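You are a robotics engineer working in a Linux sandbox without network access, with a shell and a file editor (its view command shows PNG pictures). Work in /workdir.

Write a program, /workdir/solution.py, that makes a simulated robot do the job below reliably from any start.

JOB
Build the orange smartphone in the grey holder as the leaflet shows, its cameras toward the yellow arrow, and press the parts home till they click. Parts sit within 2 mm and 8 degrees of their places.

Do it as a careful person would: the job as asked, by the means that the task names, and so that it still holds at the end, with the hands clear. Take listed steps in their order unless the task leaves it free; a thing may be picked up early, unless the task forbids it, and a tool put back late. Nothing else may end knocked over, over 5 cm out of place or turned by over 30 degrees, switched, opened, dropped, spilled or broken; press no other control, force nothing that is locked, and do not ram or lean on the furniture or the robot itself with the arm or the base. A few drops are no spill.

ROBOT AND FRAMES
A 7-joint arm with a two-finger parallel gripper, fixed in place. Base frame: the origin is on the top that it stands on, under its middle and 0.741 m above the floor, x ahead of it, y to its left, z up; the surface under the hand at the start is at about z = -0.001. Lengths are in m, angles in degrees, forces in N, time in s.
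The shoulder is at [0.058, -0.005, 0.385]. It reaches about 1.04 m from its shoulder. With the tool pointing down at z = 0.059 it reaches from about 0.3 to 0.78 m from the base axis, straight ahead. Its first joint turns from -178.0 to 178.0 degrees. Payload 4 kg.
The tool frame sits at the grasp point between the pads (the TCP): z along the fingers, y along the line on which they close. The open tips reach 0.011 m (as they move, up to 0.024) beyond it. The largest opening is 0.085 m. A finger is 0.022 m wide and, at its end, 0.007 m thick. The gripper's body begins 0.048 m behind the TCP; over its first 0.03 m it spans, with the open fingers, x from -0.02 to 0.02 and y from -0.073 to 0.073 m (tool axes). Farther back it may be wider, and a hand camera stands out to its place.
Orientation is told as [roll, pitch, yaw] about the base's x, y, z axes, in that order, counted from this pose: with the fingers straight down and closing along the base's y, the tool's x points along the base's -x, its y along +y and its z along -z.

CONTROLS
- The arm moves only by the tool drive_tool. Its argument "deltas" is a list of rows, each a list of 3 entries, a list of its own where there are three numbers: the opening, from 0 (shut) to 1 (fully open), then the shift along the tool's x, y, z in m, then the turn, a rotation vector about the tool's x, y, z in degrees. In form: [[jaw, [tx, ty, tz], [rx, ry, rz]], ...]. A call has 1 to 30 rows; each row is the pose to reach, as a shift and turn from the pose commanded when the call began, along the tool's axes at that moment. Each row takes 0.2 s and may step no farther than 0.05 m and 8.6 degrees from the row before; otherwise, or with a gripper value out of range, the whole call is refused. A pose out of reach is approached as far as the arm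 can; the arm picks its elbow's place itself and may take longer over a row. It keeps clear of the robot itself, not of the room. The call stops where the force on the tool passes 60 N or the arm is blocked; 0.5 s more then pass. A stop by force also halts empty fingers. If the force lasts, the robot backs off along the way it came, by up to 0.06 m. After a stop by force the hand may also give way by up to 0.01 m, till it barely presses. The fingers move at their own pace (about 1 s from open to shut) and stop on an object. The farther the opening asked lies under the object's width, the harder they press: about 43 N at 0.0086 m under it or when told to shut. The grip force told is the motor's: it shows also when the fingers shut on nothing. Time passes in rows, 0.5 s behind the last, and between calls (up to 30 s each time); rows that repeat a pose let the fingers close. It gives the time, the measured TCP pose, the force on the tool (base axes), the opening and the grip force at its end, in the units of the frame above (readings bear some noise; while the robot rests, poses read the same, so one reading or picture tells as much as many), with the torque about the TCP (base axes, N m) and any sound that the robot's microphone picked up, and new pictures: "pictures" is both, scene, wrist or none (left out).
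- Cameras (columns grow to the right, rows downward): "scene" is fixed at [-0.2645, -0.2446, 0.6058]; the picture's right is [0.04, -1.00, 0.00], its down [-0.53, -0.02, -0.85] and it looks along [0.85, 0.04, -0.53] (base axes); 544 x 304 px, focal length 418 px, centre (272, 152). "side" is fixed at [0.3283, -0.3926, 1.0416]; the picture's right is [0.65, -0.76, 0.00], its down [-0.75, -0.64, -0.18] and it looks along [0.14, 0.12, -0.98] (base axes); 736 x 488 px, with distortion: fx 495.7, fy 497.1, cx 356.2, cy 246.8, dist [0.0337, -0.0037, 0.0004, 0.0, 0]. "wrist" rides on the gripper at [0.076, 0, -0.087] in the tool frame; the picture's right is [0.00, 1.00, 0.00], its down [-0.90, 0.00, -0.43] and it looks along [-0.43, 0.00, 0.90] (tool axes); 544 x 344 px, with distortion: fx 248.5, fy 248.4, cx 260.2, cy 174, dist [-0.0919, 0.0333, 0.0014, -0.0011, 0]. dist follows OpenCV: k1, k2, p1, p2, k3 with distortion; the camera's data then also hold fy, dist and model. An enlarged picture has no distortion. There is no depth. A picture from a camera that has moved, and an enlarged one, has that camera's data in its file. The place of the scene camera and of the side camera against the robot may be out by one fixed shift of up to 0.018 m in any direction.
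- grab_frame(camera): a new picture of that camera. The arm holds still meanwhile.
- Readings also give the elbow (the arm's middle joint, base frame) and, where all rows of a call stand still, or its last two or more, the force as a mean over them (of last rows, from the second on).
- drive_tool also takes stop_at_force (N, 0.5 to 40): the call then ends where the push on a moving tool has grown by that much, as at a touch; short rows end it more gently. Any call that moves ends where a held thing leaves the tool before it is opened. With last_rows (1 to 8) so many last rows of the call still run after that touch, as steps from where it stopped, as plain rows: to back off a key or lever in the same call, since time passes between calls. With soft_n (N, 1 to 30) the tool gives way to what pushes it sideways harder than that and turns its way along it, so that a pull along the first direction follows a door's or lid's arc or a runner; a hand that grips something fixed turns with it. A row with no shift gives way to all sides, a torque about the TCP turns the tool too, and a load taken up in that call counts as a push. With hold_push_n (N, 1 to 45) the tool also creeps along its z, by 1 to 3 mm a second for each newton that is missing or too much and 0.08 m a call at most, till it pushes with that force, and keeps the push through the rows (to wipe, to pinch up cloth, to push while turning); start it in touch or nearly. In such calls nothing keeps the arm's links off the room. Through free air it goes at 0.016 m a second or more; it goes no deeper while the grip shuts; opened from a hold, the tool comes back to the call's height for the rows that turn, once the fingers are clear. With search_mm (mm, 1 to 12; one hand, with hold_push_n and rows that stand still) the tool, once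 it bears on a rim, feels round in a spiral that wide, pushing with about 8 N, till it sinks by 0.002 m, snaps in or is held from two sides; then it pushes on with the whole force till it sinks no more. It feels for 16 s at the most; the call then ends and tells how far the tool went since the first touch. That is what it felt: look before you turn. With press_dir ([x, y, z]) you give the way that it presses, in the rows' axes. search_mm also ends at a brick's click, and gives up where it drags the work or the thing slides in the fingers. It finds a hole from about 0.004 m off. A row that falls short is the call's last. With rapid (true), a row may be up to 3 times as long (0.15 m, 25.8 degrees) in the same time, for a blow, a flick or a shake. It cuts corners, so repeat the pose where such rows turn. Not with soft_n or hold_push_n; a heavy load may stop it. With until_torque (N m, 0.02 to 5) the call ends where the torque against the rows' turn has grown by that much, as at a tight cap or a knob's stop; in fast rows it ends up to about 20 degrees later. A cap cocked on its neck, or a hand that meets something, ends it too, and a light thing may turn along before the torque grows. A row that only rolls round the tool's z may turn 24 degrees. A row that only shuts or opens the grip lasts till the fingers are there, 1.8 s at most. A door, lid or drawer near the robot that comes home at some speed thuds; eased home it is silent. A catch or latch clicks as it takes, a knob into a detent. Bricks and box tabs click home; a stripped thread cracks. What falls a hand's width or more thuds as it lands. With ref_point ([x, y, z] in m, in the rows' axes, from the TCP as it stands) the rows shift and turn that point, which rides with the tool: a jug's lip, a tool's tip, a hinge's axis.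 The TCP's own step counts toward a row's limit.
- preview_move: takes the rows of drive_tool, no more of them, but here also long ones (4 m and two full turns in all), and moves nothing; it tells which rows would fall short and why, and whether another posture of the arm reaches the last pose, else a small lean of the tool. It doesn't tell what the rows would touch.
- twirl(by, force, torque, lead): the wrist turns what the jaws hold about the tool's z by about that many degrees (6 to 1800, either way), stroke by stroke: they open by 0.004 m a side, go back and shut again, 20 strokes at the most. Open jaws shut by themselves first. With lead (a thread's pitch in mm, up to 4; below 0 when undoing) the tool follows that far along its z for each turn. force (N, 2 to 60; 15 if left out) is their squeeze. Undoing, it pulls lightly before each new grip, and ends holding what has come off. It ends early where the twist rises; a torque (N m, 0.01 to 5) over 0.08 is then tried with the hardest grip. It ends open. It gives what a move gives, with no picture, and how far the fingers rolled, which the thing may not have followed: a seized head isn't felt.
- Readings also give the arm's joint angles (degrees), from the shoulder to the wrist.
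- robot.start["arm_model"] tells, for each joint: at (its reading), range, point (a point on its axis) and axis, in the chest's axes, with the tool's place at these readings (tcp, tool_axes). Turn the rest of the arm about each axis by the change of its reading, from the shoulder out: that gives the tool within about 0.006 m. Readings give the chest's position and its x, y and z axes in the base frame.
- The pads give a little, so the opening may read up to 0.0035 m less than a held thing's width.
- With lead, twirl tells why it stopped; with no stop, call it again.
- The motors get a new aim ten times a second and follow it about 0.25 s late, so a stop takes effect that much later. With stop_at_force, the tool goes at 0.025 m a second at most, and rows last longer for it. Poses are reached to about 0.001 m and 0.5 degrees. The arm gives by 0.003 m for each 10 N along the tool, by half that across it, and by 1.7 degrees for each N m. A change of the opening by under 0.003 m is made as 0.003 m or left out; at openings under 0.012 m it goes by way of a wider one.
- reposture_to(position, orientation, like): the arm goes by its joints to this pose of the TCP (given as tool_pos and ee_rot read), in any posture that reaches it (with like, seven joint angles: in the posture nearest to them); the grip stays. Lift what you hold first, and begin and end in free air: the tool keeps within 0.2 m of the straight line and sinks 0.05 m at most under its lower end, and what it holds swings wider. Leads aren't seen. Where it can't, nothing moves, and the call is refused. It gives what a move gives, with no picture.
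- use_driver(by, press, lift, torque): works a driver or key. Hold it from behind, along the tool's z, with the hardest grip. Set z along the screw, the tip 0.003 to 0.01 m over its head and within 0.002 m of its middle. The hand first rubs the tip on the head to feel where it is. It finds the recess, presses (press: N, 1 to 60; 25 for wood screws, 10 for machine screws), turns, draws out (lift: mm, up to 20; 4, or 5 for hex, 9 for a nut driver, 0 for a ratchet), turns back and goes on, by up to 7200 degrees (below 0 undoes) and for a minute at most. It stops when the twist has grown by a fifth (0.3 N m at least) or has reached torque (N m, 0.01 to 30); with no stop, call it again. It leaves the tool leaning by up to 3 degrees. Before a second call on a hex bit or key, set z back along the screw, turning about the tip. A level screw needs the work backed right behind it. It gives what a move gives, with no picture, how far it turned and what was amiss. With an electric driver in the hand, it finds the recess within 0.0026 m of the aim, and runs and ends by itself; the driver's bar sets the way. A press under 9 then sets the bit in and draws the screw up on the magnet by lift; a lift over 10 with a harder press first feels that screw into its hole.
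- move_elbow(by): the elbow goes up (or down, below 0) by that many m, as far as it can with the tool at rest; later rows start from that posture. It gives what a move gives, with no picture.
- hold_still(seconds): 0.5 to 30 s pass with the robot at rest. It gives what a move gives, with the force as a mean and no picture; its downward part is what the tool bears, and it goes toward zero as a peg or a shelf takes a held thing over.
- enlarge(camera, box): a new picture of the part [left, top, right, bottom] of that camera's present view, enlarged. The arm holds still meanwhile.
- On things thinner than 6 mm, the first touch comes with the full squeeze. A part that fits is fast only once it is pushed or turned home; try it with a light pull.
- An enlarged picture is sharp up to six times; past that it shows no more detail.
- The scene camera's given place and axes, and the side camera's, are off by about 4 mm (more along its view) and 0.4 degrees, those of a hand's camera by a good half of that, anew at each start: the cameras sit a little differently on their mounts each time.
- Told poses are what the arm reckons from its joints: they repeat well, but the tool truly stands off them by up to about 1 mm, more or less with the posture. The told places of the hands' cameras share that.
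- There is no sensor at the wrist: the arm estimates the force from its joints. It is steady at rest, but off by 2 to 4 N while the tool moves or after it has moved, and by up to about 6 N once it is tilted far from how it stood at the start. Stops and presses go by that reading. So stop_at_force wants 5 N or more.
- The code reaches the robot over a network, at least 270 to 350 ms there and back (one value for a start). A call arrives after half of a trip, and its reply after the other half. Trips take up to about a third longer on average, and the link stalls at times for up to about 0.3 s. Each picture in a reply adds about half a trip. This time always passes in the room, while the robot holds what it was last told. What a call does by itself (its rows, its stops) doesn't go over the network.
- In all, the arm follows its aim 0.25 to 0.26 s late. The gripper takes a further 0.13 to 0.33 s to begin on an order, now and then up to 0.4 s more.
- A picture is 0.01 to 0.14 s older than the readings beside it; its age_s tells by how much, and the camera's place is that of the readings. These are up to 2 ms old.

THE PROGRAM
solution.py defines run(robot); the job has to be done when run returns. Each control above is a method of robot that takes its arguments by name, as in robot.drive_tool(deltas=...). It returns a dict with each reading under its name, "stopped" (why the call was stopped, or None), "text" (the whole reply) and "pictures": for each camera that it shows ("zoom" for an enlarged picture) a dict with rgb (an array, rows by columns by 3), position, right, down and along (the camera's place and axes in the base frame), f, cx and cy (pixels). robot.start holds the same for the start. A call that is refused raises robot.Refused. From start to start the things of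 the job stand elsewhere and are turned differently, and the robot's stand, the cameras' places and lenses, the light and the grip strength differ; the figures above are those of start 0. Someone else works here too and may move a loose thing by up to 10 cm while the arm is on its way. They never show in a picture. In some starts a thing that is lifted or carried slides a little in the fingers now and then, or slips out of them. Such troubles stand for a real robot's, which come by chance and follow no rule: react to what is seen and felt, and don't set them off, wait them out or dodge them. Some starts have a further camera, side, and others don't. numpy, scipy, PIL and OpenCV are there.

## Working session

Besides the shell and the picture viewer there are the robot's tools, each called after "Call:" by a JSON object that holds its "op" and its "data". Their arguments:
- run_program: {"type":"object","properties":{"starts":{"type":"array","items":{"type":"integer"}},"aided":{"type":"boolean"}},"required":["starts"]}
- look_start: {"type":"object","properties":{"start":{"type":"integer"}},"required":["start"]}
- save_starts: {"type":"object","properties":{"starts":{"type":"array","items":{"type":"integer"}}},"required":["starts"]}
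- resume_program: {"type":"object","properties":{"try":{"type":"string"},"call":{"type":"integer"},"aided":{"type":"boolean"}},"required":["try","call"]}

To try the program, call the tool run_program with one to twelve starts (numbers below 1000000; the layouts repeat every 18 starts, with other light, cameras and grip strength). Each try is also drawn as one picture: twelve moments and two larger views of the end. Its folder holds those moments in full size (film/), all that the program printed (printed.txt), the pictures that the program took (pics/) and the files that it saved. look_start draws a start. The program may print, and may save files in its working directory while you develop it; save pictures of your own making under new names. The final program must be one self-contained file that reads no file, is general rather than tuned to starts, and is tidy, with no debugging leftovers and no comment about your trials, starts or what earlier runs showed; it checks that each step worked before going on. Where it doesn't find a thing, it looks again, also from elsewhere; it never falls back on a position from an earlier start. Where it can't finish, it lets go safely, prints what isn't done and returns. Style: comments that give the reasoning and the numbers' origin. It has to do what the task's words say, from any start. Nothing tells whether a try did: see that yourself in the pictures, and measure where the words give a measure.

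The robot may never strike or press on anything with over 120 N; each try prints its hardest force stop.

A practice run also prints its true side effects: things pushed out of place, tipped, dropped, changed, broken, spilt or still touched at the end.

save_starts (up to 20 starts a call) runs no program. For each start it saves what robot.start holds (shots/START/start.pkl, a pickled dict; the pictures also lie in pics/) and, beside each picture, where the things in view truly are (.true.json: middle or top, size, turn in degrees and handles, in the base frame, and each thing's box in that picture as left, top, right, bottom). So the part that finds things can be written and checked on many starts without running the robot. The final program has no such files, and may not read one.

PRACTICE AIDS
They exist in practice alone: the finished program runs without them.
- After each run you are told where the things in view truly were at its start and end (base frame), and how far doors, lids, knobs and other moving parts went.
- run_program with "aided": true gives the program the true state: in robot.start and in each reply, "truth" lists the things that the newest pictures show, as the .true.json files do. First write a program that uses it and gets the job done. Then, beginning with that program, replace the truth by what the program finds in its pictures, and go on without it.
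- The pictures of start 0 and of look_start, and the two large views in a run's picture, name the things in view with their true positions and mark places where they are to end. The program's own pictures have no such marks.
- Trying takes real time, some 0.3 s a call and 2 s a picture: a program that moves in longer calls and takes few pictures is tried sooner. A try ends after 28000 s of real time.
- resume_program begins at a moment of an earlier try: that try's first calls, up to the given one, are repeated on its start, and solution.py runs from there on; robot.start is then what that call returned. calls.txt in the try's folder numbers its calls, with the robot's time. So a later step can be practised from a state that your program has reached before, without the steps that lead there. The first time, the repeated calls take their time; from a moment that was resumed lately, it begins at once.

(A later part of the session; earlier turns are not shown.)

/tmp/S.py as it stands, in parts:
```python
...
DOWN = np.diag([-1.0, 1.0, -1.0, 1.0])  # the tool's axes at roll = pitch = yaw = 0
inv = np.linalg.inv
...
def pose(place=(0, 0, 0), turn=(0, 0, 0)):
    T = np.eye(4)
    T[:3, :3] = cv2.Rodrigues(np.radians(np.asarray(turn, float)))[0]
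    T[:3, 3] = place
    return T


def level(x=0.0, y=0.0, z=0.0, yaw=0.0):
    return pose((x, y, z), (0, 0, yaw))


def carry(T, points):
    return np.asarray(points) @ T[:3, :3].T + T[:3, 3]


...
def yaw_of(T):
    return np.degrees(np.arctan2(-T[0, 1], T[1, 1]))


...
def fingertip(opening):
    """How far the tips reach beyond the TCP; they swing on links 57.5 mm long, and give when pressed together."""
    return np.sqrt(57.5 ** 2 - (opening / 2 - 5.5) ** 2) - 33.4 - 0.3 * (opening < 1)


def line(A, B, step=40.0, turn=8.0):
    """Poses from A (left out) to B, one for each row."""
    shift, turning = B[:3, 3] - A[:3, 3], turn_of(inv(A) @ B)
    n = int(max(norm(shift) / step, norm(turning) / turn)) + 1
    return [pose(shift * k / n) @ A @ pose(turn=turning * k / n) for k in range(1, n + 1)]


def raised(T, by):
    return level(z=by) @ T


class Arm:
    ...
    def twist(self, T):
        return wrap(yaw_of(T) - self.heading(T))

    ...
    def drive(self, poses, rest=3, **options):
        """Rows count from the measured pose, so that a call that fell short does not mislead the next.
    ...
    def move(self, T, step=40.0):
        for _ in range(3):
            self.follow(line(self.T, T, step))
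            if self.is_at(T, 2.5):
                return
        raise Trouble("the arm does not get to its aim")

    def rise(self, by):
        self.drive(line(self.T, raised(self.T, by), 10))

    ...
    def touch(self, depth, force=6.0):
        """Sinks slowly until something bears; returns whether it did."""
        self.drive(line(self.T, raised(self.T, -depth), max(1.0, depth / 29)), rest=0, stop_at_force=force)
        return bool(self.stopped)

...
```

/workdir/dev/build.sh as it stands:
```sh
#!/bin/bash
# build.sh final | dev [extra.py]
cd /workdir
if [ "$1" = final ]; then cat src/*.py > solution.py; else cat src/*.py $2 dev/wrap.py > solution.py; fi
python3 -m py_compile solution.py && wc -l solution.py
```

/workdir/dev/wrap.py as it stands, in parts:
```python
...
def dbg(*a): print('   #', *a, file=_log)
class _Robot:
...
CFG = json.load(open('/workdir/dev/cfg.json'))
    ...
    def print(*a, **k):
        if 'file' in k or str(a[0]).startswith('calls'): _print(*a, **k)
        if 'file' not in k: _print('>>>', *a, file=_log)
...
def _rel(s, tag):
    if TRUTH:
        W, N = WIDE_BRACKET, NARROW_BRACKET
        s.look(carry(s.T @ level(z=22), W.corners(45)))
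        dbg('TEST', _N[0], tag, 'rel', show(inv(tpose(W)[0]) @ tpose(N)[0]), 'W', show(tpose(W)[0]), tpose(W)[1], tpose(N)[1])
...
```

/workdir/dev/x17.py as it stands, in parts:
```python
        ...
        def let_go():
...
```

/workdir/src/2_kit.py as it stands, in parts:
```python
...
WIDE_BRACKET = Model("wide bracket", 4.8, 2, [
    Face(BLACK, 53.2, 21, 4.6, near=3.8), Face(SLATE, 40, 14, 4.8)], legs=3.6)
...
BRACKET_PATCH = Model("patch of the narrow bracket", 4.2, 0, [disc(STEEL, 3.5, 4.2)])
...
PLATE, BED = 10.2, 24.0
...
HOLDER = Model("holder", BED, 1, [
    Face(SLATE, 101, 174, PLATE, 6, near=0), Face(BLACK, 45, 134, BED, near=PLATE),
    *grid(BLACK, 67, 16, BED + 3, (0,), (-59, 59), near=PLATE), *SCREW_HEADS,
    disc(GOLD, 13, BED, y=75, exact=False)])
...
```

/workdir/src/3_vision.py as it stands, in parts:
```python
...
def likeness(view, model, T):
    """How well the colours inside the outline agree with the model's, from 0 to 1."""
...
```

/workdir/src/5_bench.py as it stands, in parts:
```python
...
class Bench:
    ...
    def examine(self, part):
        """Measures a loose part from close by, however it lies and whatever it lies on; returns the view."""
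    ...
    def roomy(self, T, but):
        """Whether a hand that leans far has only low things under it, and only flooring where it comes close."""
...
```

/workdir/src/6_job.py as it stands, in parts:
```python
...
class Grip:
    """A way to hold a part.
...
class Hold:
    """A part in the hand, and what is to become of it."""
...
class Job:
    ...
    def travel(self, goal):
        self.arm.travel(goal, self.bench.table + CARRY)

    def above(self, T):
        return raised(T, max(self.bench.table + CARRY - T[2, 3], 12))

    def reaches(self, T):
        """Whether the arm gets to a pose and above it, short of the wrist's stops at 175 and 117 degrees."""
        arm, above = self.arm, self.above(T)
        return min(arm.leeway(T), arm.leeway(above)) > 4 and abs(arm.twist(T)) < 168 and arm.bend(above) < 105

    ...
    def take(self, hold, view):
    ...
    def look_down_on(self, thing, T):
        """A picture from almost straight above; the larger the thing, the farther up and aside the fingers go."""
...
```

```bash
cd /workdir; cat src/2_kit.py | sed -n 1,240p | cut -c1-220; cat dev/x17.py; cat dev/pair3.txt
```

```text
# ------------------------------------------------------------------- the kit
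# Sizes, patterns and colours are measured on enlarged pictures of the kit. A model's
# origin is the middle of its underside; +y is the end that goes toward the arrow.

STEEL, WHITE, BLACK, SLATE = (150, 150, 148), (185, 185, 180), (45, 45, 48), (100, 103, 112)
GOLD, COPPER, RED, ORANGE = (175, 138, 48), (170, 98, 52), (165, 45, 42), (195, 72, 42)
GREEN, BLUE, LENS, INK = (45, 108, 62), (40, 62, 120), (45, 55, 105), (15, 17, 27)
TABLE = (82, 114, 95)


@dataclass
class Face:
    """A level rounded rectangle of one colour.

    Where a wall has the colour of the face above it, the edge that shows is the wall's
    foot. `near` and `far` give that height for the sides toward and away from the camera.
    """
    colour: tuple
    w: float
    h: float
    z: float
    r: float = 0.0
    x: float = 0.0
    y: float = 0.0
    near: float = None
    far: float = None
    exact: bool = True  # whether the outline is true to the thing

    def depth(self, points):
        """How far points lie inside the outline (negative outside)."""
        d = abs(points[..., :2] - (self.x, self.y)) - (self.w / 2 - self.r, self.h / 2 - self.r)
        return self.r - norm(np.maximum(d, 0), axis=-1) - np.minimum(d.max(-1), 0)

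    def outline(self, step):
        """Rows of x, y, outward normal, near height and far height along the outline."""
        a, b, rows = self.w / 2 - self.r, self.h / 2 - self.r, []

        def spread(half):
            n = int(np.ceil(2 * half / step)) if half > 0.35 else 0
            return ((np.arange(n) + 0.5) * 2 / max(n, 1) - 1) * half

        for s in (1, -1):
            rows += [(u, s * self.h / 2, 0, s) for u in spread(a)]
            rows += [(s * self.w / 2, u, s, 0) for u in spread(b)]
        if self.r > 1.2 or not rows:
            n = 4 * int(np.ceil(2 * self.r / step))
            for t in (np.arange(n) + 0.5) * 2 * np.pi / n:
                c, s = np.cos(t), np.sin(t)
                rows.append((np.sign(c) * a + self.r * c, np.sign(s) * b + self.r * s, c, s))
        heights = [self.z if z is None else z for z in (self.near, self.far)]
        return np.array([(x + self.x, y + self.y, nx, ny, *heights) for x, y, nx, ny in rows])


def disc(colour, d, z, **more):
    return Face(colour, d, d, z, d / 2, **more)


def grid(colour, w, h, z, xs, ys, **more):
    return [Face(colour, w, h, z, x=x, y=y, **more) for x in xs for y in ys]


class Model:
    """How a thing looks from above: faces painted one over the other."""

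    def __init__(self, name, height, folds, faces, rim=True, behind=None, legs=0.0):
        self.name, self.faces, self.height, self.behind = name, faces, height, behind
        self.legs = legs  # a bracket is a thin plate on two legs of this height, at its ends along x
        self.folds = folds  # it looks the same after 1/folds of a turn; 0 if it is round
        self.size = np.array([2 * max(abs(f.x) + f.w / 2 for f in faces),
                              2 * max(abs(f.y) + f.h / 2 for f in faces)])
        self.colours = np.array([f.colour for f in faces] + [behind or BLACK], float)
        outlines = [f.outline(np.sqrt(self.size.prod()) / 40 + 0.4) for f in faces if f.exact]
        edges = np.vstack(outlines)
        inner, outer = (self.face_at(edges[:, :2] + s * edges[:, 2:4]) for s in (-0.1, 0.1))
        step = self.colours[outer] - self.colours[inner]
        keep = np.where(outer < 0, rim, step.any(1))
        # The colour step across an edge is known, except at the rim, where anything may lie behind.
        # Metal brightens and darkens with the light, so of a small step only the change of hue counts.
        step -= step.mean(1, keepdims=True) * (abs(step.mean(1, keepdims=True)) < 40)
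        known = ((outer >= 0) | bool(behind)) & (norm(step, axis=1) > 10)
        step *= (known / np.maximum(norm(step, axis=1), 1))[:, None]
        self.edges, self.steps = edges[keep], step[keep]
        self.widths = np.repeat([min(f.w, f.h) for f in faces if f.exact], [len(o) for o in outlines])[keep]
        # Points away from all edges, with the face that each lies on, for comparing colours.
        points = (np.random.default_rng(0).random((300, 2)) - 0.5) * self.size
        index, clear = self.face_at(points), np.min([abs(f.depth(points)) for f in faces], 0)
        keep = (index >= 0) & (clear > 0.2 + self.size.min() / 100)
        self.patches = np.c_[points, self.height_at(points)][keep], index[keep]

    @functools.lru_cache(maxsize=None)
    def blurred(self, blur):
        """The colours at the patches when details are smeared over `blur` mm."""
        points, own = self.patches
        index = self.face_at(points[:, None, :2] + blur * np.random.default_rng(0).normal(size=(24, 2)))
        return self.colours[np.where(index < 0, own[:, None], index)].mean(1)

    def overturned(self):
        """The plain shapes that a fallen part may show: on its back and, if it is stout, on a side."""
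        body, (w, h), t = self.faces[0], self.size, self.height
        folds = 2 if self.folds == 1 else self.folds
        back = Face(body.colour, w, h, t - self.legs - 0.3, body.r, near=body.near if t > 5 else None)
        return [Model(self.name, t, folds, [back], behind=self.behind, legs=self.legs)] + [
            Model(self.name, high, 2, [Face(body.colour, long - 0.6, t, high - 0.4)])
            for long, high in {(w, h), (h, w)} if high < 4.5 * t]

    def face_at(self, points):
        index = np.full(points.shape[:-1], -1)
        for k, face in enumerate(self.faces):
            index[face.depth(points) > 0] = k
        return index

    def height_at(self, points):
        return np.array([face.z for face in self.faces] + [-np.inf])[self.face_at(points)]

    def corners(self, margin=0.0):
        x, y = self.size / 2 + margin
        return np.array(list(itertools.product((-x, x), (-y, y), (0, self.height))))

    def box(self, T, margin=0.0):
        corners = self.corners(margin)
        return T, corners[0], corners[-1]


FLOOR, RIM = 2.4, 3.8  # heights of the frame's pocket floors and of the walls between them

JACK = Model("headphone jack", 4.2, 2, [
    Face(GREEN, 7, 14, 4.0, 0.8), *grid(GOLD, 1.5, 2.2, 4.2, (-2, 2), (-4, 0, 4))])
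EARPIECE = Model("earpiece", 3.4, 2, [Face(STEEL, 15, 9, 3.1, 0.8), Face(BLACK, 12, 6, 3.4, 1.5)])
FRONT_CAMERA = Model("front camera", 4.0, 4, [
    Face(GOLD, 9, 9, 3.7, 0.8), disc(BLACK, 6.4, 4), disc(LENS, 1.4, 4)])
REAR_CAMERA = Model("rear camera", 5.0, 4, [
    Face(STEEL, 12, 12, 4.6, 0.8), disc(BLACK, 9.4, 5), disc(LENS, 2, 5)])
MOTOR = Model("vibration motor", 3.4, 0, [disc(STEEL, 9.9, 3.1), disc(RED, 8, 3.4)])
CARD_READER = Model("memory card reader", 3.2, 2, [
    Face(STEEL, 11, 14, 2.9, 0.8), *grid(GOLD, 0.8, 8, 3.2, np.arange(-3.5, 4, 1.4), (0,))])
SIM_READER = Model("sim reader", 3.2, 2, [
    Face(STEEL, 11, 24, 2.9, 0.8), *grid(BLACK, 2, 4, 3.2, (-2.4, 2.4), (-7, 0, 7))])
SPEAKER = Model("loudspeaker", 4.2, 2, [
    Face(BLACK, 19, 15, 3.9, 1.5, near=0.5), Face(SLATE, 14, 10, 4.2, 2)])
PORT_BOARD = Model("charging port board", 4.2, 1, [
    Face(GREEN, 28, 15, 1.5, 1, near=0.8), Face(STEEL, 8.8, 7, 4.2, 0.8, 2.6, -4, exact=False),
    Face(BLACK, 8, 3.4, 2.6, 0, -8, 3.7, near=1.6),
    *[Face(STEEL, 0.8, 1.5, 1.6, x=x, y=y) for x, y in ((-2.67, 5.5), (4.9, 5.25), (-9.87, -1.15))],
    *[Face(STEEL, 1.5, 0.8, 1.6, x=x, y=y) for x, y in ((5.33, 3.52), (-9.24, 0.52), (-6.97, -5.69), (-5.67, 0))]])
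MAIN_BOARD = Model("main board", 2.6, 1, [
    Face(BLUE, 50, 22, 2.6, 1), Face(WHITE, 3.8, 13.2, 2.6, x=21.6),
    Face(GOLD, 14.55, 16.55, 1.6, 0.8, 11, near=2.6), Face(BLUE, 12.5, 14.5, 1.6, 0.5, 11),
    Face(GOLD, 24.55, 16.55, 1.6, 0.8, -10.5, near=2.6), Face(BLUE, 22.5, 14.5, 1.6, 0.5, -10.5),
    Face(BLACK, 8, 9, 1.6, x=11), Face(BLACK, 11, 11, 1.6, x=-13), Face(BLACK, 5, 7, 1.6, x=-3.5, y=2)])
SMALL_SHIELD = Model("small shield", 2.8, 2, [
    Face(COPPER, 14, 16, 2.5, 0.6), *grid(BLACK, 1, 1, 2.8, (-3.5, 3.5), (-4, 0, 4), r=0.5)])
LARGE_SHIELD = Model("large shield", 2.8, 2, [
    Face(STEEL, 24, 16, 2.5, 0.6), *grid(BLACK, 1, 1, 2.8, (-6, 6), (-4, 0, 4), r=0.5)])
BATTERY = Model("battery", 4.6, 1, [
    Face(BLACK, 40, 57, 4.2, 1.5, near=0.5), Face(WHITE, 38, 49, 4.6, 0.5, y=-3),
    Face(COPPER, 38, 5.6, 4.6, y=24.9)], rim=False)  # its black rim does not show on the frame
WIDE_BRACKET = Model("wide bracket", 4.8, 2, [
    Face(BLACK, 53.2, 21, 4.6, near=3.8), Face(SLATE, 40, 14, 4.8)], legs=3.6)
NARROW_BRACKET = Model("narrow bracket", 4.2, 2, [
    Face(STEEL, 52.6, 14, 4.2), *grid(GOLD, 40, 1.4, 4.2, (0,), (-3, 3))], legs=3.0)
BRACKET_PATCH = Model("patch of the narrow bracket", 4.2, 0, [disc(STEEL, 3.5, 4.2)])
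COVER = Model("orange cover", 7.8, 1, [
    Face(ORANGE, 59, 126, 7.8, 8, near=0), disc(GOLD, 8, 6.8, y=26),
    disc(BLACK, 10, 7.1, x=-18, y=51)], behind=SLATE)  # all else is less orange
COVER_PATCH = Model("patch of the cover", 7.8, 0, [disc(ORANGE, 7, 7.8)])
SENSOR = Model("fingerprint sensor", 2.8, 0, [disc(STEEL, 11.8, 2.5), disc(WHITE, 10, 2.8, exact=False)])
# In some light the sensor's steel is as bright as its white face. Only the edge between them tells its top from its back.
SENSOR_FACE = Model("sensor's face", 2.8, 0, [disc(STEEL, 11.8, 2.5), disc(WHITE, 10, 2.8)], rim=False)
GLASS = Model("camera glass", 2.8, 4, [
    Face(STEEL, 15, 15, 2.5, 1.5), Face(INK, 13, 13, 2.8, 1), disc(LENS, 7, 2.8)])

# The middles of the frame's pockets, which are 0.3 mm wider all round than their parts.
POCKETS = {JACK: (22, 50), EARPIECE: (-2, 53), FRONT_CAMERA: (12, 53), REAR_CAMERA: (-18, 51),
           MOTOR: (21, -32), CARD_READER: (21, -16), SIM_READER: (21, 6), SPEAKER: (15, -50),
           PORT_BOARD: (-10.5, -50), MAIN_BOARD: (0, 31.5), BATTERY: (-6.5, -10.5)}
FRAME = Model("frame", RIM, 1, [
    Face(STEEL, 59, 126, FLOOR, 8), Face(BLACK, 56.4, 123.4, RIM, 6.7, near=FLOOR),
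    *[Face(STEEL, *(part.size + 0.6), FLOOR, 0 if part.folds else 5.3, x, y, near=RIM)
      for part, (x, y) in POCKETS.items()]], rim=False)  # its shiny rim shows several edges

# The holder's bed carries the frame. The arrow is drawn as a disc inside its triangle.
PLATE, BED = 10.2, 24.0
SCREW_HEADS = grid(WHITE, 7.6, 7.6, PLATE + 1, (-42.5, 42.5), (-79, 79), r=3.8)
HOLDER = Model("holder", BED, 1, [
    Face(SLATE, 101, 174, PLATE, 6, near=0), Face(BLACK, 45, 134, BED, near=PLATE),
    *grid(BLACK, 67, 16, BED + 3, (0,), (-59, 59), near=PLATE), *SCREW_HEADS,
    disc(GOLD, 13, BED, y=75, exact=False)])
ARROW = Model("arrow", BED, 0, [disc(GOLD, 10, BED)])
HOLDER_BOXES = [((-50.5, -87, 0), (50.5, 87, PLATE + 1)), ((-22.5, -67, 0), (22.5, 87, BED))] + [
    ((x - 5.5, y - 8, 0), (x + 5.5, y + 8, BED + 3.9)) for x in (-28, 28) for y in (-59, 59)]

# The sides of the two shut fingers as the wrist camera sees them, with the slit between the pads.
FINGERS = Model("fingers", 0, 2, [Face(SLATE, 11.2, 33.8, 0), Face(BLACK, 1.6, 33.8, 0)])


@dataclass(eq=False)
class Step:
    """A part, what it goes onto, and its seat there."""
    part: Model
    base: Model
    seat: np.ndarray
    proud: float = 0.0  # how far a catch holds it above its seat until it is pressed; 0 if it drops in
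    walls: float = 1.6  # how high above the seat something is in its way

    @property
    def release(self):
        """A catch takes hold of its part from 3.6 mm down. Were the part still in the fingers, the frame would shake."""
        return 4.4 * bool(self.proud)

    @property
    def hover(self):
        """The height above the seat at which the part is lined up."""
        return max(self.walls + 0.35, self.release)


def pocket(part, proud=0.0, **more):
    return Step(part, FRAME, level(*POCKETS[part], FLOOR), proud, **more)


# The leaflet's steps 2 to 12, one to a line. Within a line, the order leaves room for the fingers.
STEPS = [
    Step(FRAME, HOLDER, level(z=BED), walls=6),
    pocket(JACK), pocket(EARPIECE),
    pocket(FRONT_CAMERA, 1.4), pocket(REAR_CAMERA, 1.4),
    pocket(MOTOR), pocket(CARD_READER), pocket(SIM_READER),
    pocket(PORT_BOARD, 1.4), pocket(SPEAKER),
    pocket(MAIN_BOARD, 1.4, walls=5.2),  # the fingers reach below it, and have to stay above the jack
    Step(LARGE_SHIELD, MAIN_BOARD, level(-10.5, 0, 1.8), 1.2), Step(SMALL_SHIELD, MAIN_BOARD, level(11, 0, 1.8), 1.2),
    pocket(BATTERY, 1.4, walls=4.2),
    *[Step(bracket, FRAME, level(0, y, RIM), 1.4, walls=4.6) for bracket, y in ((WIDE_BRACKET, 31.5), (NARROW_BRACKET, -50))],
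    Step(COVER, FRAME, level(z=FLOOR), 1.4, walls=7),
    Step(SENSOR, COVER, level(0, 26, 6.8), 1.2), Step(GLASS, COVER, level(-18, 51, 6.8), 1.2)]



_whole = run
def run(robot):
    import os
    n = os.getcwd().split('start')[-1]
    if n not in CFG.get('groups', {}): return _whole(robot)
    job = Job(robot); job.prepare()
    name, *args = CFG['groups'][n]
    globals()['x_' + name](job, *args)
    job.withdraw()

def step_of(name): return next(x for x in STEPS if name in x.part.name)

def x_swing(job):
    step = step_of('cover')
    dbg('RES ======', 'cover', 'call', _N[0])
    for k in range(3):
        if job.attempt(job.pick, step): break
    job.lay_aside()

def x_grip(job, name, variants, rounds):
    """variants: (squeeze, bear, lean)"""
    arm, bench, step = job.arm, job.bench, step_of(name); part = step.part
    job.pick(step); job.lay_aside(); grip0 = arm.grip; res = {}
    for sq, bear in variants * rounds:
        if os.path.exists('/workdir/STOP'): break
        def grip(o):
            if job.hold and o < job.hold.grip.width - 5:
                if bear: arm.rise(-bear)
                o = job.hold.grip.width - sq
            grip0(o)
        arm.grip = grip; job.tried.clear()
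        try:
            job.pick(step); o = arm.opening; f = arm.squeeze
            T = arm.T; arm.move(arm.within_reach(T @ level(60))); arm.move(T); arm.drive([arm.T] * 20)
            if job.hold.direct: job.check_hold(arm.look(carry(arm.T @ job.hold.T, part.corners(24))))
            r = 'ok%.0fN%.1f' % (f, (job.hold.T - job.hold.taken)[2, 3]) if arm.holds() else 'lost'
            arm.move(raised(T, -35)); arm.touch(25); job.let_go()
        except Trouble as t:
            r = f'{_N[0]}!' + ('miss' if 'missed' in str(t) else 'left' if 'left the' in str(t) else str(t)[20:75] if 'limit' in str(t) else str(t)[-20:]); print(t)
            with contextlib.suppress(Trouble): job.recover()
        res.setdefault((sq, bear), []).append(r); dbg('SEQ', sq, bear, r)
    for k, v in res.items(): dbg('TEST', name, k, *v)

def x_plate(job, names, xs):
    arm, bench = job.arm, job.bench
    while not job.built: job.attempt(job.fit_part, STEPS[0])
    rng = np.random.default_rng(int(os.getcwd().split('start')[-1]))
    for name, x in zip(names, itertools.cycle(xs)):
        step = step_of(name); dbg('RES ======', 'DROP ' + name, 'call', _N[0])
        if not job.attempt(job.pick, step): continue
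        there = level(*carry(job.at[HOLDER], (x, rng.uniform(-35, 35), 0))[:2], arm.T[2, 3], yaw_of(arm.T) + rng.uniform(-25, 25)) @ DOWN
        job.travel(there); w = job.hold.grip.width
        bench.lose(step.part, arm.T @ job.hold.T); job.hold = None; arm.grip(w + 6)
        for k in range(7):
            job.attempt(job.fit_part, step)
            if step in job.built: break

def x_guide(job, names):
    arm, bench = job.arm, job.bench
    while not job.built: job.attempt(job.fit_part, STEPS[0])
    let = job.let_go
    for name, heights in names:
        step = step_of(name)
        def let_go():
            T0 = arm.T; seat = job.seat(step); h0 = (T0 @ job.hold.T)[2, 3] - seat[2, 3]; out = []
            for h in heights if apart(T0, seat) < 40 else ():
                base = raised(T0, h - h0); P = []
                arm.drive([raised(base, 2)] * 2 + [base])
                for s in (1, -1, 1, -1):
                    there = pose(seat[:3, 0] * 2.0 * s) @ base; there[2, 3] = arm.T[2, 3]; there[:3, :3] = arm.T[:3, :3]
                    arm.drive(line(arm.T, there, 1)); P.append(carry(inv(seat), tpose(FRAME)[0][:3, 3])[0])
                out.append('%.1f:%.1f' % ((arm.T @ job.hold.T)[2, 3] - seat[2, 3], (P[0] - P[1] + P[2] - P[3]) / 2))
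            dbg('TEST', name, *out)
            job.let_go = let; arm.rise(10); job.locate(FRAME, arm.look(carry(job.at[FRAME], FRAME.corners(3)))) if step.part is not COVER and step.base is not COVER else 0; job.place(step)
        job.let_go = let_go
        for k in range(4):
            job.attempt(job.fit_part, step)
            if step in job.built: break

def x_jack(job, names, offsets):
    arm, bench = job.arm, job.bench
    jack = step_of('jack'); seat0 = jack.seat
    while not job.built: job.attempt(job.fit_part, STEPS[0])
    for dx, dy, yaw in offsets:
        if jack in job.built: job.built.remove(jack)
        jack.seat = level(dx, dy, 0.5) @ seat0 @ level(yaw=yaw)
        ok = job.attempt(lambda: (job.pick(jack), job.place(jack)))
        jack.seat = seat0; dbg('TEST before', dx, dy, yaw, tdev(jack)); job.attempt(job.seat_part, jack); dbg('TEST after', _N[0], jack in job.built, tdev(jack))
        for k in range(5):
            if jack in job.built: break
            job.attempt(job.fit_part, jack)

def x_code(job, name):
    arm, bench = job.arm, job.bench
    exec(open('/workdir/dev/' + name).read(), dict(globals(), job=job, arm=arm, bench=bench))
wide = WIDE_BRACKET; yend, xw, force, bite = CFG['v'][os.getcwd().split('start')[-1]]
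job.look_down_on(wide, job.at[wide])
view, (long, broad) = bench.examine(wide), wide.size / 2
L = sorted((likeness(view, BRACKET_PATCH, job.at[wide] @ level(end * (long + 4), side * 7)), end, side) for end in (1, -1) for side in (1, -1))
steel, end, side = L[-1]; dbg('LIKE', np.round(L, 2).tolist())
grips = [Grip(2 * long, level(yaw=90 * way), -way * side * (broad + PAD - bite), 0, 0.3) for way in (1, -1)]
corners = [job.at[HOLDER] @ level(yaw=yaw) @ level(-end * (yend - long), -side * (xw - broad), BED) for yaw in (90, -90)]
joint = level(end * long, side * 4)
swing = [joint @ level(yaw=end * side * angle) @ inv(joint) for angle in range(0, 121, 5)]
grip, corner = min(itertools.product(grips, corners), key=lambda way: max(abs(arm.twist(T @ way[0].T)) for T in [job.at[wide], *(way[1] @ swing)]))
arm.jaw = OPEN
job.travel(job.above(job.at[wide] @ grip.T))
job.take(Hold(wide, grip, 0), bench.examine(wide)); _rel(arm, 'lifted')
job.travel(raised(corner @ grip.T, 9))
arm.touch(14 if xw > 0 else 9.5); _rel(arm, 'down %.1f F %s' % ((arm.T @ job.hold.T)[2, 3] - corner[2, 3], arm.force))
if xw < 0: arm.rise(1.1)
start, angle = arm.T @ inv(grip.T), 0
for k in range(130):
    if norm(arm.force[:2]) < force: angle += 2
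    arm.drive(line(arm.T, start @ joint @ level(yaw=end * side * angle) @ inv(joint) @ grip.T), rest=5, stop_at_force=31)
    if k % 10 == 9 or arm.stopped or angle > 124: _rel(arm, 'a %d F %s %s' % (angle, arm.force, (arm.stopped or '')[17:40]))
    if arm.stopped or angle > 124: break
job.let_go()
```

```bash
cd /workdir; ls dev; for f in dev/pair.txt dev/pair1.txt dev/pair2.txt dev/pair4.txt dev/e16.txt; do echo "--- $f"; cat $f 2>/dev/null; done; grep -n "_rel" -A14 dev/wrap.py | head -40; grep -h TEST runs/07[0-4]*/log.txt | cut -c1-170 | head -70; python3 -c "import mujoco; print(mujoco.__version__)"
```

```text
b.py
base.py
build.sh
cfg.json
close.py
conf.py
crops.py
e1.py
e2.py
e3.py
e4.py
hand.py
hb.py
jolt.py
l.sh
land.py
load.py
masks.py
mont.py
pair1.txt
pair2.txt
pair3.txt
pair4.txt
pb.py
recon.py
reg.py
resid.py
s.py
slips.py
sub.py
sv.py
t.py
v.sh
vis.py
w.sh
wrap.py
x0.py
x1.py
x10.py
x11.py
x12.py
x13.py
x17.py
x2.py
x3.py
x4.py
x5.py
x6.py
x7.py
x8.py
x9.py
--- dev/pair.txt
--- dev/pair1.txt
W, N = WIDE_BRACKET, NARROW_BRACKET
for p in (W, N): dbg('TEST', p in job.at and show(job.at[p]), {k: v for k, v in TRUTH[tname(p)].items() if k != 'box'})
T = tpose(N)[0]; arm.jaw = OPEN
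for tw in (-135, -45, 45, 135):
    job.travel(arm.within_reach(arm.upright(*T[:2, 3], bench.table + 55, tw) @ level(25)))
    arm.look(carry(T, N.corners(22))); dbg('TEST', _N[0])
--- dev/pair2.txt
W, N = WIDE_BRACKET, NARROW_BRACKET
def rel(tag):
    arm.look(carry(tpose(N)[0], N.corners(25)))
    dbg('TEST', _N[0], tag, 'o %.1f %.0fN' % (arm.opening, arm.squeeze), 'rel', show(inv(tpose(W)[0]) @ tpose(N)[0]), 'W', show(tpose(W)[0]), tpose(W)[1], tpose(N)[1])
arm.jaw = OPEN
job.travel(arm.upright(*job.at[W][:2, 3], bench.table + CARRY)); bench.examine(W); rel('start')
T = flattened(job.at[W]); d = inv(tpose(W)[0]) @ tpose(N)[0]
off = (tpose(N)[0] - tpose(W)[0])[:3, 3]; off[2] = 0
M = pose(off / 2) @ T
H = min((level(*M[:2, 3], bench.table + MAT + 2 + fingertip(62), yaw_of(T) + y) @ DOWN for y in (90, -90)), key=lambda H: abs(arm.twist(H)))
arm.jaw = 72
job.travel(raised(H, 15)); arm.move(H); rel('around')
for k in range(3):
    arm.grip(45); rel('squeezed')
    arm.drive([arm.T] * 25); rel('held')
    arm.grip(68); rel('open')
arm.grip(45); arm.rise(30); rel('lifted')
arm.rise(-29); arm.grip(72); arm.rise(40); rel('end')
--- dev/pair4.txt
wide = WIDE_BRACKET; gap, way = CFG['v'][os.getcwd().split('start')[-1]]
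job.look_down_on(wide, job.at[wide])
view, (long, broad) = bench.examine(wide), wide.size / 2
steel, end, side = max((likeness(view, BRACKET_PATCH, job.at[wide] @ level(end * (long + 4), side * 7)), end, side) for end in (1, -1) for side in (1, -1))
T = flattened(job.at[wide]); T[2, 3] = bench.table + MAT + 4
grips = [level(end * (long + PAD + gap), side * 4.5, fingertip(14) - 2, yaw) @ DOWN for yaw in (0, 180)]
# the wide bracket's far end overlaps the crossbar's side by 6 mm
s = side * way
wall = job.at[HOLDER] @ level(yaw=-90 * end) @ level(end * (67 + long - 6), -s * (33.5 + broad + 1), PLATE + 4)
grip = min(grips, key=lambda g: max(abs(arm.twist(P @ g)) for P in (T, wall, wall @ level(yaw=-end * s * 60), wall @ level(yaw=-end * s * 120))))
arm.jaw = 26
job.travel(raised(T @ grip, 12)); arm.move(T @ grip); arm.settle(T @ grip, HULL[:2] * 0.1, (.4, .4, .4)); arm.grip(16); arm.grip(0); _rel(arm, 'grip %.1f %.0f' % (arm.opening, arm.squeeze))
arm.rise(20); _rel(arm, 'lifted')
held = inv(arm.T) @ tpose(wide)[0]
job.travel(raised(wall @ level(0, -2 * s), 20) @ inv(held)); _rel(arm, 'there'); held = inv(arm.T) @ tpose(wide)[0]
arm.move(wall @ level(0, -2 * s) @ inv(held)); _rel(arm, 'down')
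joint = level(end * long, 0)
for k in range(9):
    held = inv(arm.T) @ tpose(wide)[0]
    goal = wall @ joint @ level(yaw=-end * s * 18) @ inv(joint) @ inv(held); goal[2, 3] = arm.T[2, 3]
    arm.drive(line(arm.T, goal, 3, 3), stop_at_force=31); _rel(arm, 'k %d F %s o %.1f %s' % (k, arm.force, arm.opening, (arm.stopped or '')[17:40]))
    if arm.stopped or not arm.holds() or tpose(wide)[1] > 12: break
--- dev/e16.txt
172:def _rel(s, tag):
173-    if TRUTH:
174-        W, N = WIDE_BRACKET, NARROW_BRACKET
175-        s.look(carry(s.T @ level(z=22), W.corners(45)))
176-        dbg('TEST', _N[0], tag, 'rel', show(inv(tpose(W)[0]) @ tpose(N)[0]), 'W', show(tpose(W)[0]), tpose(W)[1], tpose(N)[1])
177-_drive3 = Arm.drive
178-def _drive4(s, poses, *a, **k):
179:    if k.get('stop_at_force') == 30: _rel(s, 'before')
180-    _drive3(s, poses, *a, **k)
181:    if k.get('stop_at_force') == 30: _rel(s, 'after')
182-Arm.drive = _drive4
183-_sv = Bench.survey
184-if CFG.get('hide'): Bench.survey = lambda s, parts: _sv(s, [p for p in parts if CFG['hide'] not in p.name])
   # TEST 159 before rel [-12.75, 1.19, -3.0, -11.0, 0.0] W [395.0, -128.0, 26.0, -46.0, 0.0] 2 5
   # TEST 161 after rel [-12.13, 0.96, -2.0, -11.0, 0.0] W [354.0, -108.0, 27.0, -166.0, 0.0] 2 3
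   # TEST 149 before rel [-12.77, 0.97, -3.0, -11.0, 0.0] W [396.0, -126.0, 23.0, -47.0, 0.0] 2 5
   # TEST 151 after rel [-13.12, 0.98, -3.0, -11.0, 0.0] W [354.0, -106.0, 23.0, -167.0, 0.0] 2 5
   # TEST 57 before rel [-12.03, 0.5, -3.0, -12.0, 0.0] W [396.0, -127.0, 20.0, -46.0, 0.0] 1 4
   # TEST 59 after rel [-14.07, 1.45, -2.0, -11.0, 0.0] W [353.0, -108.0, 19.0, -166.0, 0.0] 2 3
   # TEST 59 lifted rel [-9.21, 0.42, -1.0, -10.0, 0.0] W [334.0, -276.0, 49.0, -128.0, 0.0] 3 1
   # TEST 63 down 0.7 F [-2.2  1.2  9.4] rel [-12.75, 1.19, 0.0, -12.0, 0.0] W [399.0, -130.0, 22.0, -46.0, 0.0] 2 1
   # TEST 65 a 20 F [6.5 4.8 9. ]  rel [-12.08, 0.12, 0.0, -12.0, 0.0] W [399.0, -131.0, 22.0, -65.0, 0.0] 3 2
   # TEST 67 a 45 F [-0.7  1.7 -1. ] stopped in row 6: the force on rel [-13.01, 0.82, -2.0, -11.0, 0.0] W [383.0, -130.0, 23.0, -82.0, 0.0] 8 7
   # TEST 54 lifted rel [-8.44, 0.89, -1.0, -9.0, 0.0] W [334.0, -275.0, 45.0, -129.0, 0.0] 2 2
   # TEST 58 down 0.9 F [1.  2.4 3.7] rel [-12.75, 1.19, -2.0, -12.0, 0.0] W [444.0, -86.0, 20.0, -46.0, 0.0] 2 4
   # TEST 61 a 20 F [5.2 7.  6.8]  rel [-12.51, 1.88, -2.0, -8.0, 0.0] W [441.0, -86.0, 23.0, -63.0, 0.0] 2 6
   # TEST 63 a 45 F [-1.   2.6  2.4] stopped in row 6: the held thi rel [-12.77, 2.62, -3.0, -6.0, 0.0] W [431.0, -96.0, 9.0, -74.0, 0.0] 22 21
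   # TEST 56 lifted rel [-9.21, 0.42, 0.0, -10.0, 0.0] W [334.0, -276.0, 42.0, -128.0, 0.0] 3 1
   # TEST 60 down 2.1 F [-0.4 -1.3  4. ] rel [-12.75, 1.19, -1.0, -11.0, 0.0] W [398.0, -130.0, 18.0, -46.0, 0.0] 2 2
   # TEST 62 a 20 F [7.8 5.5 3. ]  rel [-11.66, 1.02, -2.0, -11.0, 0.0] W [396.0, -129.0, 19.0, -65.0, 0.0] 3 4
   # TEST 64 a 45 F [ 0.3 -0.9  2.9]  rel [-12.0, 1.0, -2.0, -9.0, 0.0] W [372.0, -138.0, 16.0, -90.0, 0.0] 2 3
   # TEST 66 a 70 F [-1.   0.4 -0.8]  rel [-12.49, 1.01, -1.0, -9.0, 0.0] W [368.0, -130.0, 17.0, -114.0, 0.0] 3 2
   # TEST 68 a 95 F [ 0.5 -1.5  0.4]  rel [-12.8, 0.3, -2.0, -8.0, 0.0] W [361.0, -122.0, 18.0, -140.0, 0.0] 3 4
   # TEST 70 a 120 F [-0.5 -1.5 -1.8]  rel [-13.07, 1.43, -1.0, -9.0, 0.0] W [356.0, -111.0, 17.0, -165.0, 0.0] 2 3
   # TEST 57 grip 14.5 50 rel [-7.66, 1.52, -1.0, -9.0, 0.0] W [332.0, -277.0, 7.0, -129.0, 0.0] 3 2
   # TEST 59 lifted rel [-8.44, 0.89, -1.0, -9.0, 0.0] W [331.0, -278.0, 27.0, -129.0, 0.0] 4 2
   # TEST 62 there rel [-11.31, 1.41, 0.0, -10.0, 0.0] W [353.0, 9.0, 32.0, -45.0, 0.0] 5 2
   # TEST 64 down rel [-12.03, 0.5, 0.0, -11.0, 0.0] W [352.0, 11.0, 13.0, -46.0, 0.0] 5 2
   # TEST 66 k 0 F [-2.7  0.3 -2.3] o 14.5  rel [-12.78, 0.75, -1.0, -11.0, 0.0] W [352.0, 8.0, 14.0, -48.0, 0.0] 3 4
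   # TEST 68 k 1 F [-0.5  1.5 -1.1] o 0.0  the held thing left th rel [-12.57, 1.42, -2.0, -12.0, 0.0] W [358.0, -2.0, 4.0, -12.0, 0.0] 8 7
   # TEST 63 grip 14.3 43 rel [-8.42, 1.03, 0.0, -9.0, 0.0] W [334.0, -276.0, 4.0, -128.0, 0.0] 3 0
   # TEST 65 lifted rel [-8.4, 1.18, 0.0, -10.0, 0.0] W [334.0, -276.0, 24.0, -127.0, 0.0] 3 0
   # TEST 53 grip 13.9 46 rel [-8.27, 1.91, 0.0, -9.0, 0.0] W [335.0, -278.0, 1.0, -122.0, 0.0] 3 0
   # TEST 55 lifted rel [-8.27, 1.91, 0.0, -9.0, 0.0] W [336.0, -278.0, 20.0, -122.0, 0.0] 5 0
   # TEST 63 lifted rel [-9.07, 1.66, -2.0, -9.0, 0.0] W [334.0, -276.0, 49.0, -129.0, 0.0] 2 3
   # TEST 67 down 0.4 F [-0.2  1.1  1.2] rel [-12.75, 1.19, -3.0, -12.0, 0.0] W [444.0, -86.0, 23.0, -46.0, 0.0] 1 5
   # TEST 79 a 10 F [11.7 14.2  8.5]  rel [-13.33, 1.5, -3.0, -7.0, 0.0] W [440.0, -88.0, 25.0, -57.0, 0.0] 1 4
   # TEST 90 a 12 F [-1.9 -3.4  1.8]  rel [-13.01, 3.95, 0.0, -2.0, 0.0] W [441.0, -87.0, 22.0, -56.0, 0.0] 7 3
   # TEST 101 a 26 F [ 7.1 -0.1 34.7]  rel [-13.5, 3.85, 0.0, -2.0, 0.0] W [434.0, -91.0, 26.0, -70.0, 0.0] 7 3
   # TEST 108 a 26 F [-2.   0.2 -1.4]  the force on the tool  rel [-12.56, 3.51, 0.0, -2.0, 0.0] W [434.0, -91.0, 26.0, -70.0, 0.0] 8 3
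   # TEST 64 lifted rel [-9.04, 1.82, -1.0, -10.0, 0.0] W [333.0, -276.0, 46.0, -128.0, 0.0] 3 2
   # TEST 68 down 2.8 F [-0.6  3.8  3.9] rel [-12.75, 1.19, -1.0, -11.0, 0.0] W [398.0, -131.0, 22.0, -46.0, 0.0] 2 2
   # TEST 79 a 20 F [1.6 5.4 7.8]  rel [-13.6, 3.87, 0.0, -1.0, 0.0] W [388.0, -136.0, 24.0, -66.0, 0.0] 2 3
   # TEST 90 a 40 F [0.2 1.1 2.6]  rel [-14.75, 4.04, 2.0, 0.0, 0.0] W [379.0, -136.0, 22.0, -86.0, 0.0] 16 16
   # TEST 101 a 60 F [-0.7  0.5  1.4]  rel [-13.46, 3.42, 2.0, -0.0, 0.0] W [371.0, -133.0, 22.0, -106.0, 0.0] 16 16
   # TEST 112 a 80 F [-1.7  1.8  0.8]  rel [-14.33, 4.42, 2.0, -0.0, 0.0] W [363.0, -128.0, 23.0, -126.0, 0.0] 16 16
   # TEST 123 a 100 F [-0.7  1.4  3.2]  rel [-13.57, 3.12, 2.0, -0.0, 0.0] W [359.0, -121.0, 22.0, -146.0, 0.0] 16 16
   # TEST 134 a 120 F [-2.   1.1  1. ]  rel [-14.55, 3.63, 2.0, 0.0, 0.0] W [356.0, -111.0, 22.0, -166.0, 0.0] 16 16
   # TEST 138 a 126 F [-1.7  2.7  1.8]  rel [-14.71, 3.08, 2.0, -0.0, 0.0] W [355.0, -109.0, 22.0, -172.0, 0.0] 16 16
   # TEST 58 lifted rel [-9.21, 0.42, -1.0, -10.0, 0.0] W [334.0, -276.0, 43.0, -128.0, 0.0] 3 2
   # TEST 62 down 3.4 F [-0.8  0.9 -0.3] rel [-12.75, 1.19, -2.0, -12.0, 0.0] W [399.0, -131.0, 19.0, -46.0, 0.0] 2 3
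   # TEST 73 a 18 F [ 3.4 -3.2 14.2]  rel [-12.54, 1.67, 0.0, -11.0, 0.0] W [394.0, -134.0, 20.0, -64.0, 0.0] 2 1
   # TEST 84 a 20 F [ 1.3  4.3 22.3]  rel [-12.59, 1.23, 1.0, -10.0, 0.0] W [390.0, -135.0, 19.0, -66.0, 0.0] 5 4
   # TEST 95 a 40 F [ 1.4 -0.7 -0.6]  rel [-13.9, 1.97, -1.0, -9.0, 0.0] W [381.0, -136.0, 20.0, -86.0, 0.0] 15 13
   # TEST 106 a 60 F [-0.6  0.5 -1.9]  rel [-13.87, 1.22, -1.0, -9.0, 0.0] W [373.0, -133.0, 20.0, -106.0, 0.0] 15 13
   # TEST 117 a 80 F [ 0.3  0.3 -1.3]  rel [-14.19, 0.82, 0.0, -9.0, 0.0] W [365.0, -128.0, 20.0, -126.0, 0.0] 15 13
   # TEST 128 a 100 F [-0.5 -0.5 -0.2]  rel [-14.13, 2.3, 0.0, -9.0, 0.0] W [359.0, -121.0, 20.0, -146.0, 0.0] 14 13
   # TEST 139 a 120 F [ 0.2  0.  -2. ]  rel [-15.04, 1.69, 0.0, -9.0, 0.0] W [357.0, -112.0, 20.0, -166.0, 0.0] 15 13
   # TEST 143 a 126 F [-0.6  0.4  0.4]  rel [-13.86, 1.95, -1.0, -10.0, 0.0] W [357.0, -109.0, 20.0, -172.0, 0.0] 15 13
3.10.0
```

```bash
mkdir -p /tmp/mj && cd /tmp/mj && cat > m.py <<'E'
import mujoco, numpy as np
from scipy.spatial.transform import Rotation as R
def model(solref, solimp, full=True, dt=0.002, extra='', mesh=False):
    def br(L,Wd,leg):
        h = leg+1.2 if full else leg
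        g=f'<geom type="box" size="{L/2e3} {Wd/2e3} .0006" pos="0 0 {(leg+.6)/1e3}"/>'
        for s in (1,-1): g+=f'<geom type="box" size=".0006 {Wd/2e3} {h/2e3}" pos="{s*(L/2-.6)/1e3} 0 {h/2e3}"/>'
        return g
    x=f'''<mujoco><option timestep="{dt}" cone="elliptic" impratio="10" {extra} integrator="implicitfast"/><default><geom solref="{solref}" solimp="{solimp}" density="4000" friction=".6" condim="4"/></default>
<worldbody><body name="w" pos="0 0 .1">{br(53.2,21,3.6)}</body>
<body name="n" pos="-.0084 .0009 .0992" euler="0 0 -9"><freejoint/>{br(52.6,14,3.0)}</body></worldbody></mujoco>'''
    m=mujoco.MjModel.from_xml_string(x); return m, mujoco.MjData(m)
def st(m,d):
    f=np.zeros(6); N=0
    for i in range(d.ncon): mujoco.mj_contactForce(m,d,i,f); N+=f[0]
    return '%s %s n%d N%.0f'%(np.round((d.qpos[:3]-[0,0,.1])*1e3,1), np.round(R.from_quat(np.roll(d.qpos[3:7],-1)).as_euler('xyz',degrees=True)), d.ncon, N)
def push(m,d,p,F,t):
    for _ in range(int(t/m.opt.timestep)):
        d.qfrc_applied[:]=0
        P=d.xpos[2]+d.xmat[2].reshape(3,3)@np.array(p)/1e3
        mujoco.mj_applyFT(m,d,np.array(F,float),np.zeros(3),P,2,d.qfrc_applied); mujoco.mj_step(m,d)
        if abs(d.qpos[:3]-[0,0,.1]).max()>.08: return 'FREE at %.2f'%(_*m.opt.timestep)
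    return st(m,d)
if __name__=='__main__':
  for full in (False,True):
    for solimp in ('.95 .99 .001','.99 .999 .001'):
      for extra in ('','noslip_iterations="3"'):
        m,d=model('.004 1',solimp,full,extra=extra); print(full,solimp,extra,'|',push(m,d,(0,0,0),(0,0,0),1),'|',push(m,d,(0,0,0),(0,0,0),10))
        q=d.qpos.copy()
        for name,p,F in (('x',(-26,0,3),(1,0,0)),('endup',(-26,0,0),(0,0,1)),('enddown',(-26,0,4),(0,0,-1)),('swing',(26,0,2),(0,1,0))):
            out=[]
            for f in (2,6,20):
                mujoco.mj_resetData(m,d); d.qpos[:]=q; mujoco.mj_forward(m,d); out.append(push(m,d,p,np.array(F)*f,2))
            print('    ',name,*out,sep=' | ')
E
python3 m.py 2>&1 | cut -c1-190
```

```text
False .95 .99 .001  | [-8.5  0.9 -0.4] [-0.  1. -9.] n7 N43 | [-8.4  1.  -0.4] [-0.  1. -9.] n6 N38
     | x | [-7.6  1.  -0.5] [-0.  2. -9.] n5 N29 | [-5.9  1.1 -0.7] [-0.  2. -8.] n6 N36 | [-1.3  3.4 -1.4] [-0.  3. -4.] n11 N51
     | endup | [-9.4  1.1 -3.4] [-2. 11. -9.] n6 N46 | [-25.5   1.1 -16.9] [-35.  76. -36.] n5 N120 | FREE at 0.01
     | enddown | [-8.3  1.  -0.2] [-0.  1. -9.] n8 N43 | [-8.3  1.   1.3] [ 0.  0. -9.] n9 N43 | FREE at 0.01
     | swing | [-8.4  7.6 -0.2] [ 0.  1. 10.] n7 N36 | [-23.7  24.4  -0.1] [ 4.  1. 68.] n7 N33 | FREE at 0.02
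False .95 .99 .001 noslip_iterations="3" | [-8.5  0.9 -0.3] [-0.  1. -9.] n7 N43 | [-8.5  0.9 -0.3] [-0.  1. -9.] n7 N43
     | x | [-8.5  0.9 -0.2] [-0.  1. -9.] n8 N43 | [-8.5  0.9 -0.2] [-0.  1. -9.] n8 N43 | [-8.4  0.9 -0.2] [-0.  1. -9.] n8 N43
     | endup | [-9.2  1.  -3.3] [-2. 11. -9.] n6 N45 | FREE at 0.03 | FREE at 0.02
     | enddown | [-8.4  0.9 -0.2] [-0.  1. -9.] n8 N43 | [-8.4  0.9  1.3] [ 0.  0. -9.] n9 N43 | FREE at 0.01
     | swing | [-8.5  0.9 -0.3] [-0.  1. -9.] n7 N43 | [-8.5  0.9 -0.3] [-0.  1. -9.] n7 N43 | FREE at 0.02
False .99 .999 .001  | [-8.4  0.9 -0.2] [-0.  1. -9.] n7 N258 | [-8.3  1.2 -0.4] [-0.  1. -8.] n6 N224
     | x | [-8.2  1.2 -0.4] [-0.  1. -8.] n6 N226 | [-7.9  1.2 -0.4] [-0.  1. -8.] n6 N225 | [-7.   1.2 -0.6] [-0.  2. -8.] n5 N172
     | endup | [-8.4  1.2 -0.6] [-0.  2. -8.] n6 N228 | [-8.7  1.2 -1.5] [-1.  5. -8.] n5 N180 | [-7.4  2.6 -4.2] [-2. 12. -8.] n5 N303
     | enddown | [-8.3  1.2 -0.3] [-0.  1. -8.] n7 N256 | [-8.3  1.2 -0.2] [-0.  1. -8.] n8 N257 | [-8.3  1.2  1.4] [ 0.  0. -8.] n9 N243
     | swing | [-8.2  2.2 -0.7] [-0.  2. -5.] n5 N170 | [-8.   4.4 -0.2] [0. 1. 1.] n8 N221 | FREE at 0.42
False .99 .999 .001 noslip_iterations="3" | [-8.5  0.9 -0.2] [-0.  1. -9.] n8 N258 | [-8.5  0.9 -0.2] [-0.  1. -9.] n8 N258
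     | x | [-8.5  0.9 -0.2] [-0.  1. -9.] n8 N258 | [-8.5  0.9 -0.2] [-0.  1. -9.] n8 N258 | [-8.4  0.9 -0.2] [-0.  1. -9.] n8 N259
     | endup | [-8.4  1.  -0.6] [-0.  2. -9.] n6 N227 | [-8.6  1.  -1.5] [-1.  5. -9.] n5 N179 | [-6.   2.3 -3.3] [ -2.   9. -10.] n4 N204
     | enddown | [-8.4  0.9 -0.2] [-0.  1. -9.] n8 N259 | [-8.4  0.9 -0.2] [-0.  1. -9.] n8 N259 | [-8.4  0.9 -0.2] [-0.  1. -9.] n9 N263
     | swing | [-8.5  0.9 -0.2] [-0.  1. -9.] n8 N258 | [-8.4  0.9 -0.2] [-0.  1. -9.] n8 N258 | [-8.4  0.9 -0.2] [-0.  1. -9.] n7 N258
True .95 .99 .001  | FREE at 0.12 | FREE at 0.00
     | x | FREE at 0.00 | FREE at 0.00 | FREE at 0.00
     | endup | FREE at 0.00 | FREE at 0.00 | FREE at 0.01
     | enddown | FREE at 0.00 | FREE at 0.00 | FREE at 0.00
     | swing | FREE at 0.00 | FREE at 0.00 | FREE at 0.00
True .95 .99 .001 noslip_iterations="3" | FREE at 0.12 | FREE at 0.00
     | x | FREE at 0.00 | FREE at 0.00 | FREE at 0.00
     | endup | FREE at 0.00 | FREE at 0.00 | FREE at 0.01
     | enddown | FREE at 0.00 | FREE at 0.00 | FREE at 0.00
     | swing | FREE at 0.00 | FREE at 0.00 | FREE at 0.00
True .99 .999 .001  | FREE at 0.12 | FREE at 0.00
     | x | FREE at 0.00 | FREE at 0.00 | FREE at 0.00
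     | endup | FREE at 0.00 | FREE at 0.00 | FREE at 0.01
     | enddown | FREE at 0.00 | FREE at 0.00 | FREE at 0.00
     | swing | FREE at 0.00 | FREE at 0.00 | FREE at 0.00
True .99 .999 .001 noslip_iterations="3" | FREE at 0.12 | FREE at 0.00
     | x | FREE at 0.00 | FREE at 0.00 | FREE at 0.00
     | endup | FREE at 0.00 | FREE at 0.00 | FREE at 0.01
     | enddown | FREE at 0.00 | FREE at 0.00 | FREE at 0.00
     | swing | FREE at 0.00 | FREE at 0.00 | FREE at 0.00
```

```bash
cd /workdir; rm -rf runs/065*/state runs/065*/pics runs/065*/v runs/069* runs/07[0-4]*; cat > dev/pair5.txt <<'E'
wide = WIDE_BRACKET; first, last, strokes, deeper = CFG['v'][os.getcwd().split('start')[-1]]
job.look_down_on(wide, job.at[wide])
view, (long, broad) = bench.examine(wide), wide.size / 2
steel, end, side = max((likeness(view, BRACKET_PATCH, job.at[wide] @ level(end * (long + 4), side * 7)), end, side) for end in (1, -1) for side in (1, -1))
way = np.sign(last - first)
grip = Grip(2 * broad, level(yaw=90 - 90 * end * way), way * 7, first, 0.3, 4.8)
spots = [job.at[HOLDER] @ level(0, 0, BED + 0.6, yaw) for yaw in (90, -90, 65, 115, -65, -115)]
hinge = level(end * long, 0, 3.6)
def lid(a): return hinge @ pose(turn=(0, end * a, 0)) @ inv(hinge)
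dbg('TEST', 'pick', job.reaches(job.at[wide] @ grip.T), arm.twist(job.at[wide] @ grip.T), bench.roomy(job.at[wide] @ grip.T, wide), [(job.reaches(P @ lid(a) @ grip.T), int(arm.twist(P @ lid(a) @ grip.T))) for P in spots for a in (0, abs(last - first))])
there = min(spots, key=lambda P: max(abs(arm.twist(P @ lid(a) @ grip.T)) + 500 * (not job.reaches(P @ lid(a) @ grip.T)) for a in (0, abs(last - first))))
arm.jaw = 50
job.travel(job.above(job.at[wide] @ grip.T))
job.take(Hold(wide, grip, first), bench.examine(wide)); _rel(arm, 'lifted %.1f' % arm.opening)
job.travel(raised(there @ grip.T, 9))
held = job.hold.T
for s in range(strokes):
    arm.touch(14); _rel(arm, 'down F %s' % arm.force)
    start = raised(arm.T @ held, -deeper)
    for a in np.linspace(0, abs(last - first), 4 if strokes > 1 else 7)[1:]:
        arm.drive([start @ lid(b) @ inv(held) for b in np.linspace(a - 13, a, 6)], rest=5, stop_at_force=31)
        _rel(arm, 'a %d F %s %s' % (a, arm.force, (arm.stopped or '')[17:40]))
    if s < strokes - 1:
        arm.rise(-0.01); W = arm.T @ held
        arm.drive(line(arm.T, raised(arm.T, deeper + 2), 3)); arm.grip(26)
        middle = pose(carry(W, (end * 7, 0, 4)))
        arm.move(middle @ level(yaw=yaw_of(arm.T)) @ DOWN @ level(z=4 - fingertip(21))); arm.grip(22.5); arm.grip(12); held = inv(arm.T) @ W
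arm.rise(25); _rel(arm, 'up')
job.let_go()
E
cat > dev/cfg.json <<'E'
{"tries":6,"real":630,"calls":1600,"only":["frame","wide"],"groups":{"46":["code","pair5.txt"],"28":["code","pair5.txt"],"10":["code","pair5.txt"]},"v":{"10":[0,48,2,3],"28":[-30,65,1,3],"46":[45,-50,1,3]}}
E
dev/build.sh dev dev/x17.py
```

```text
2088 solution.py
```

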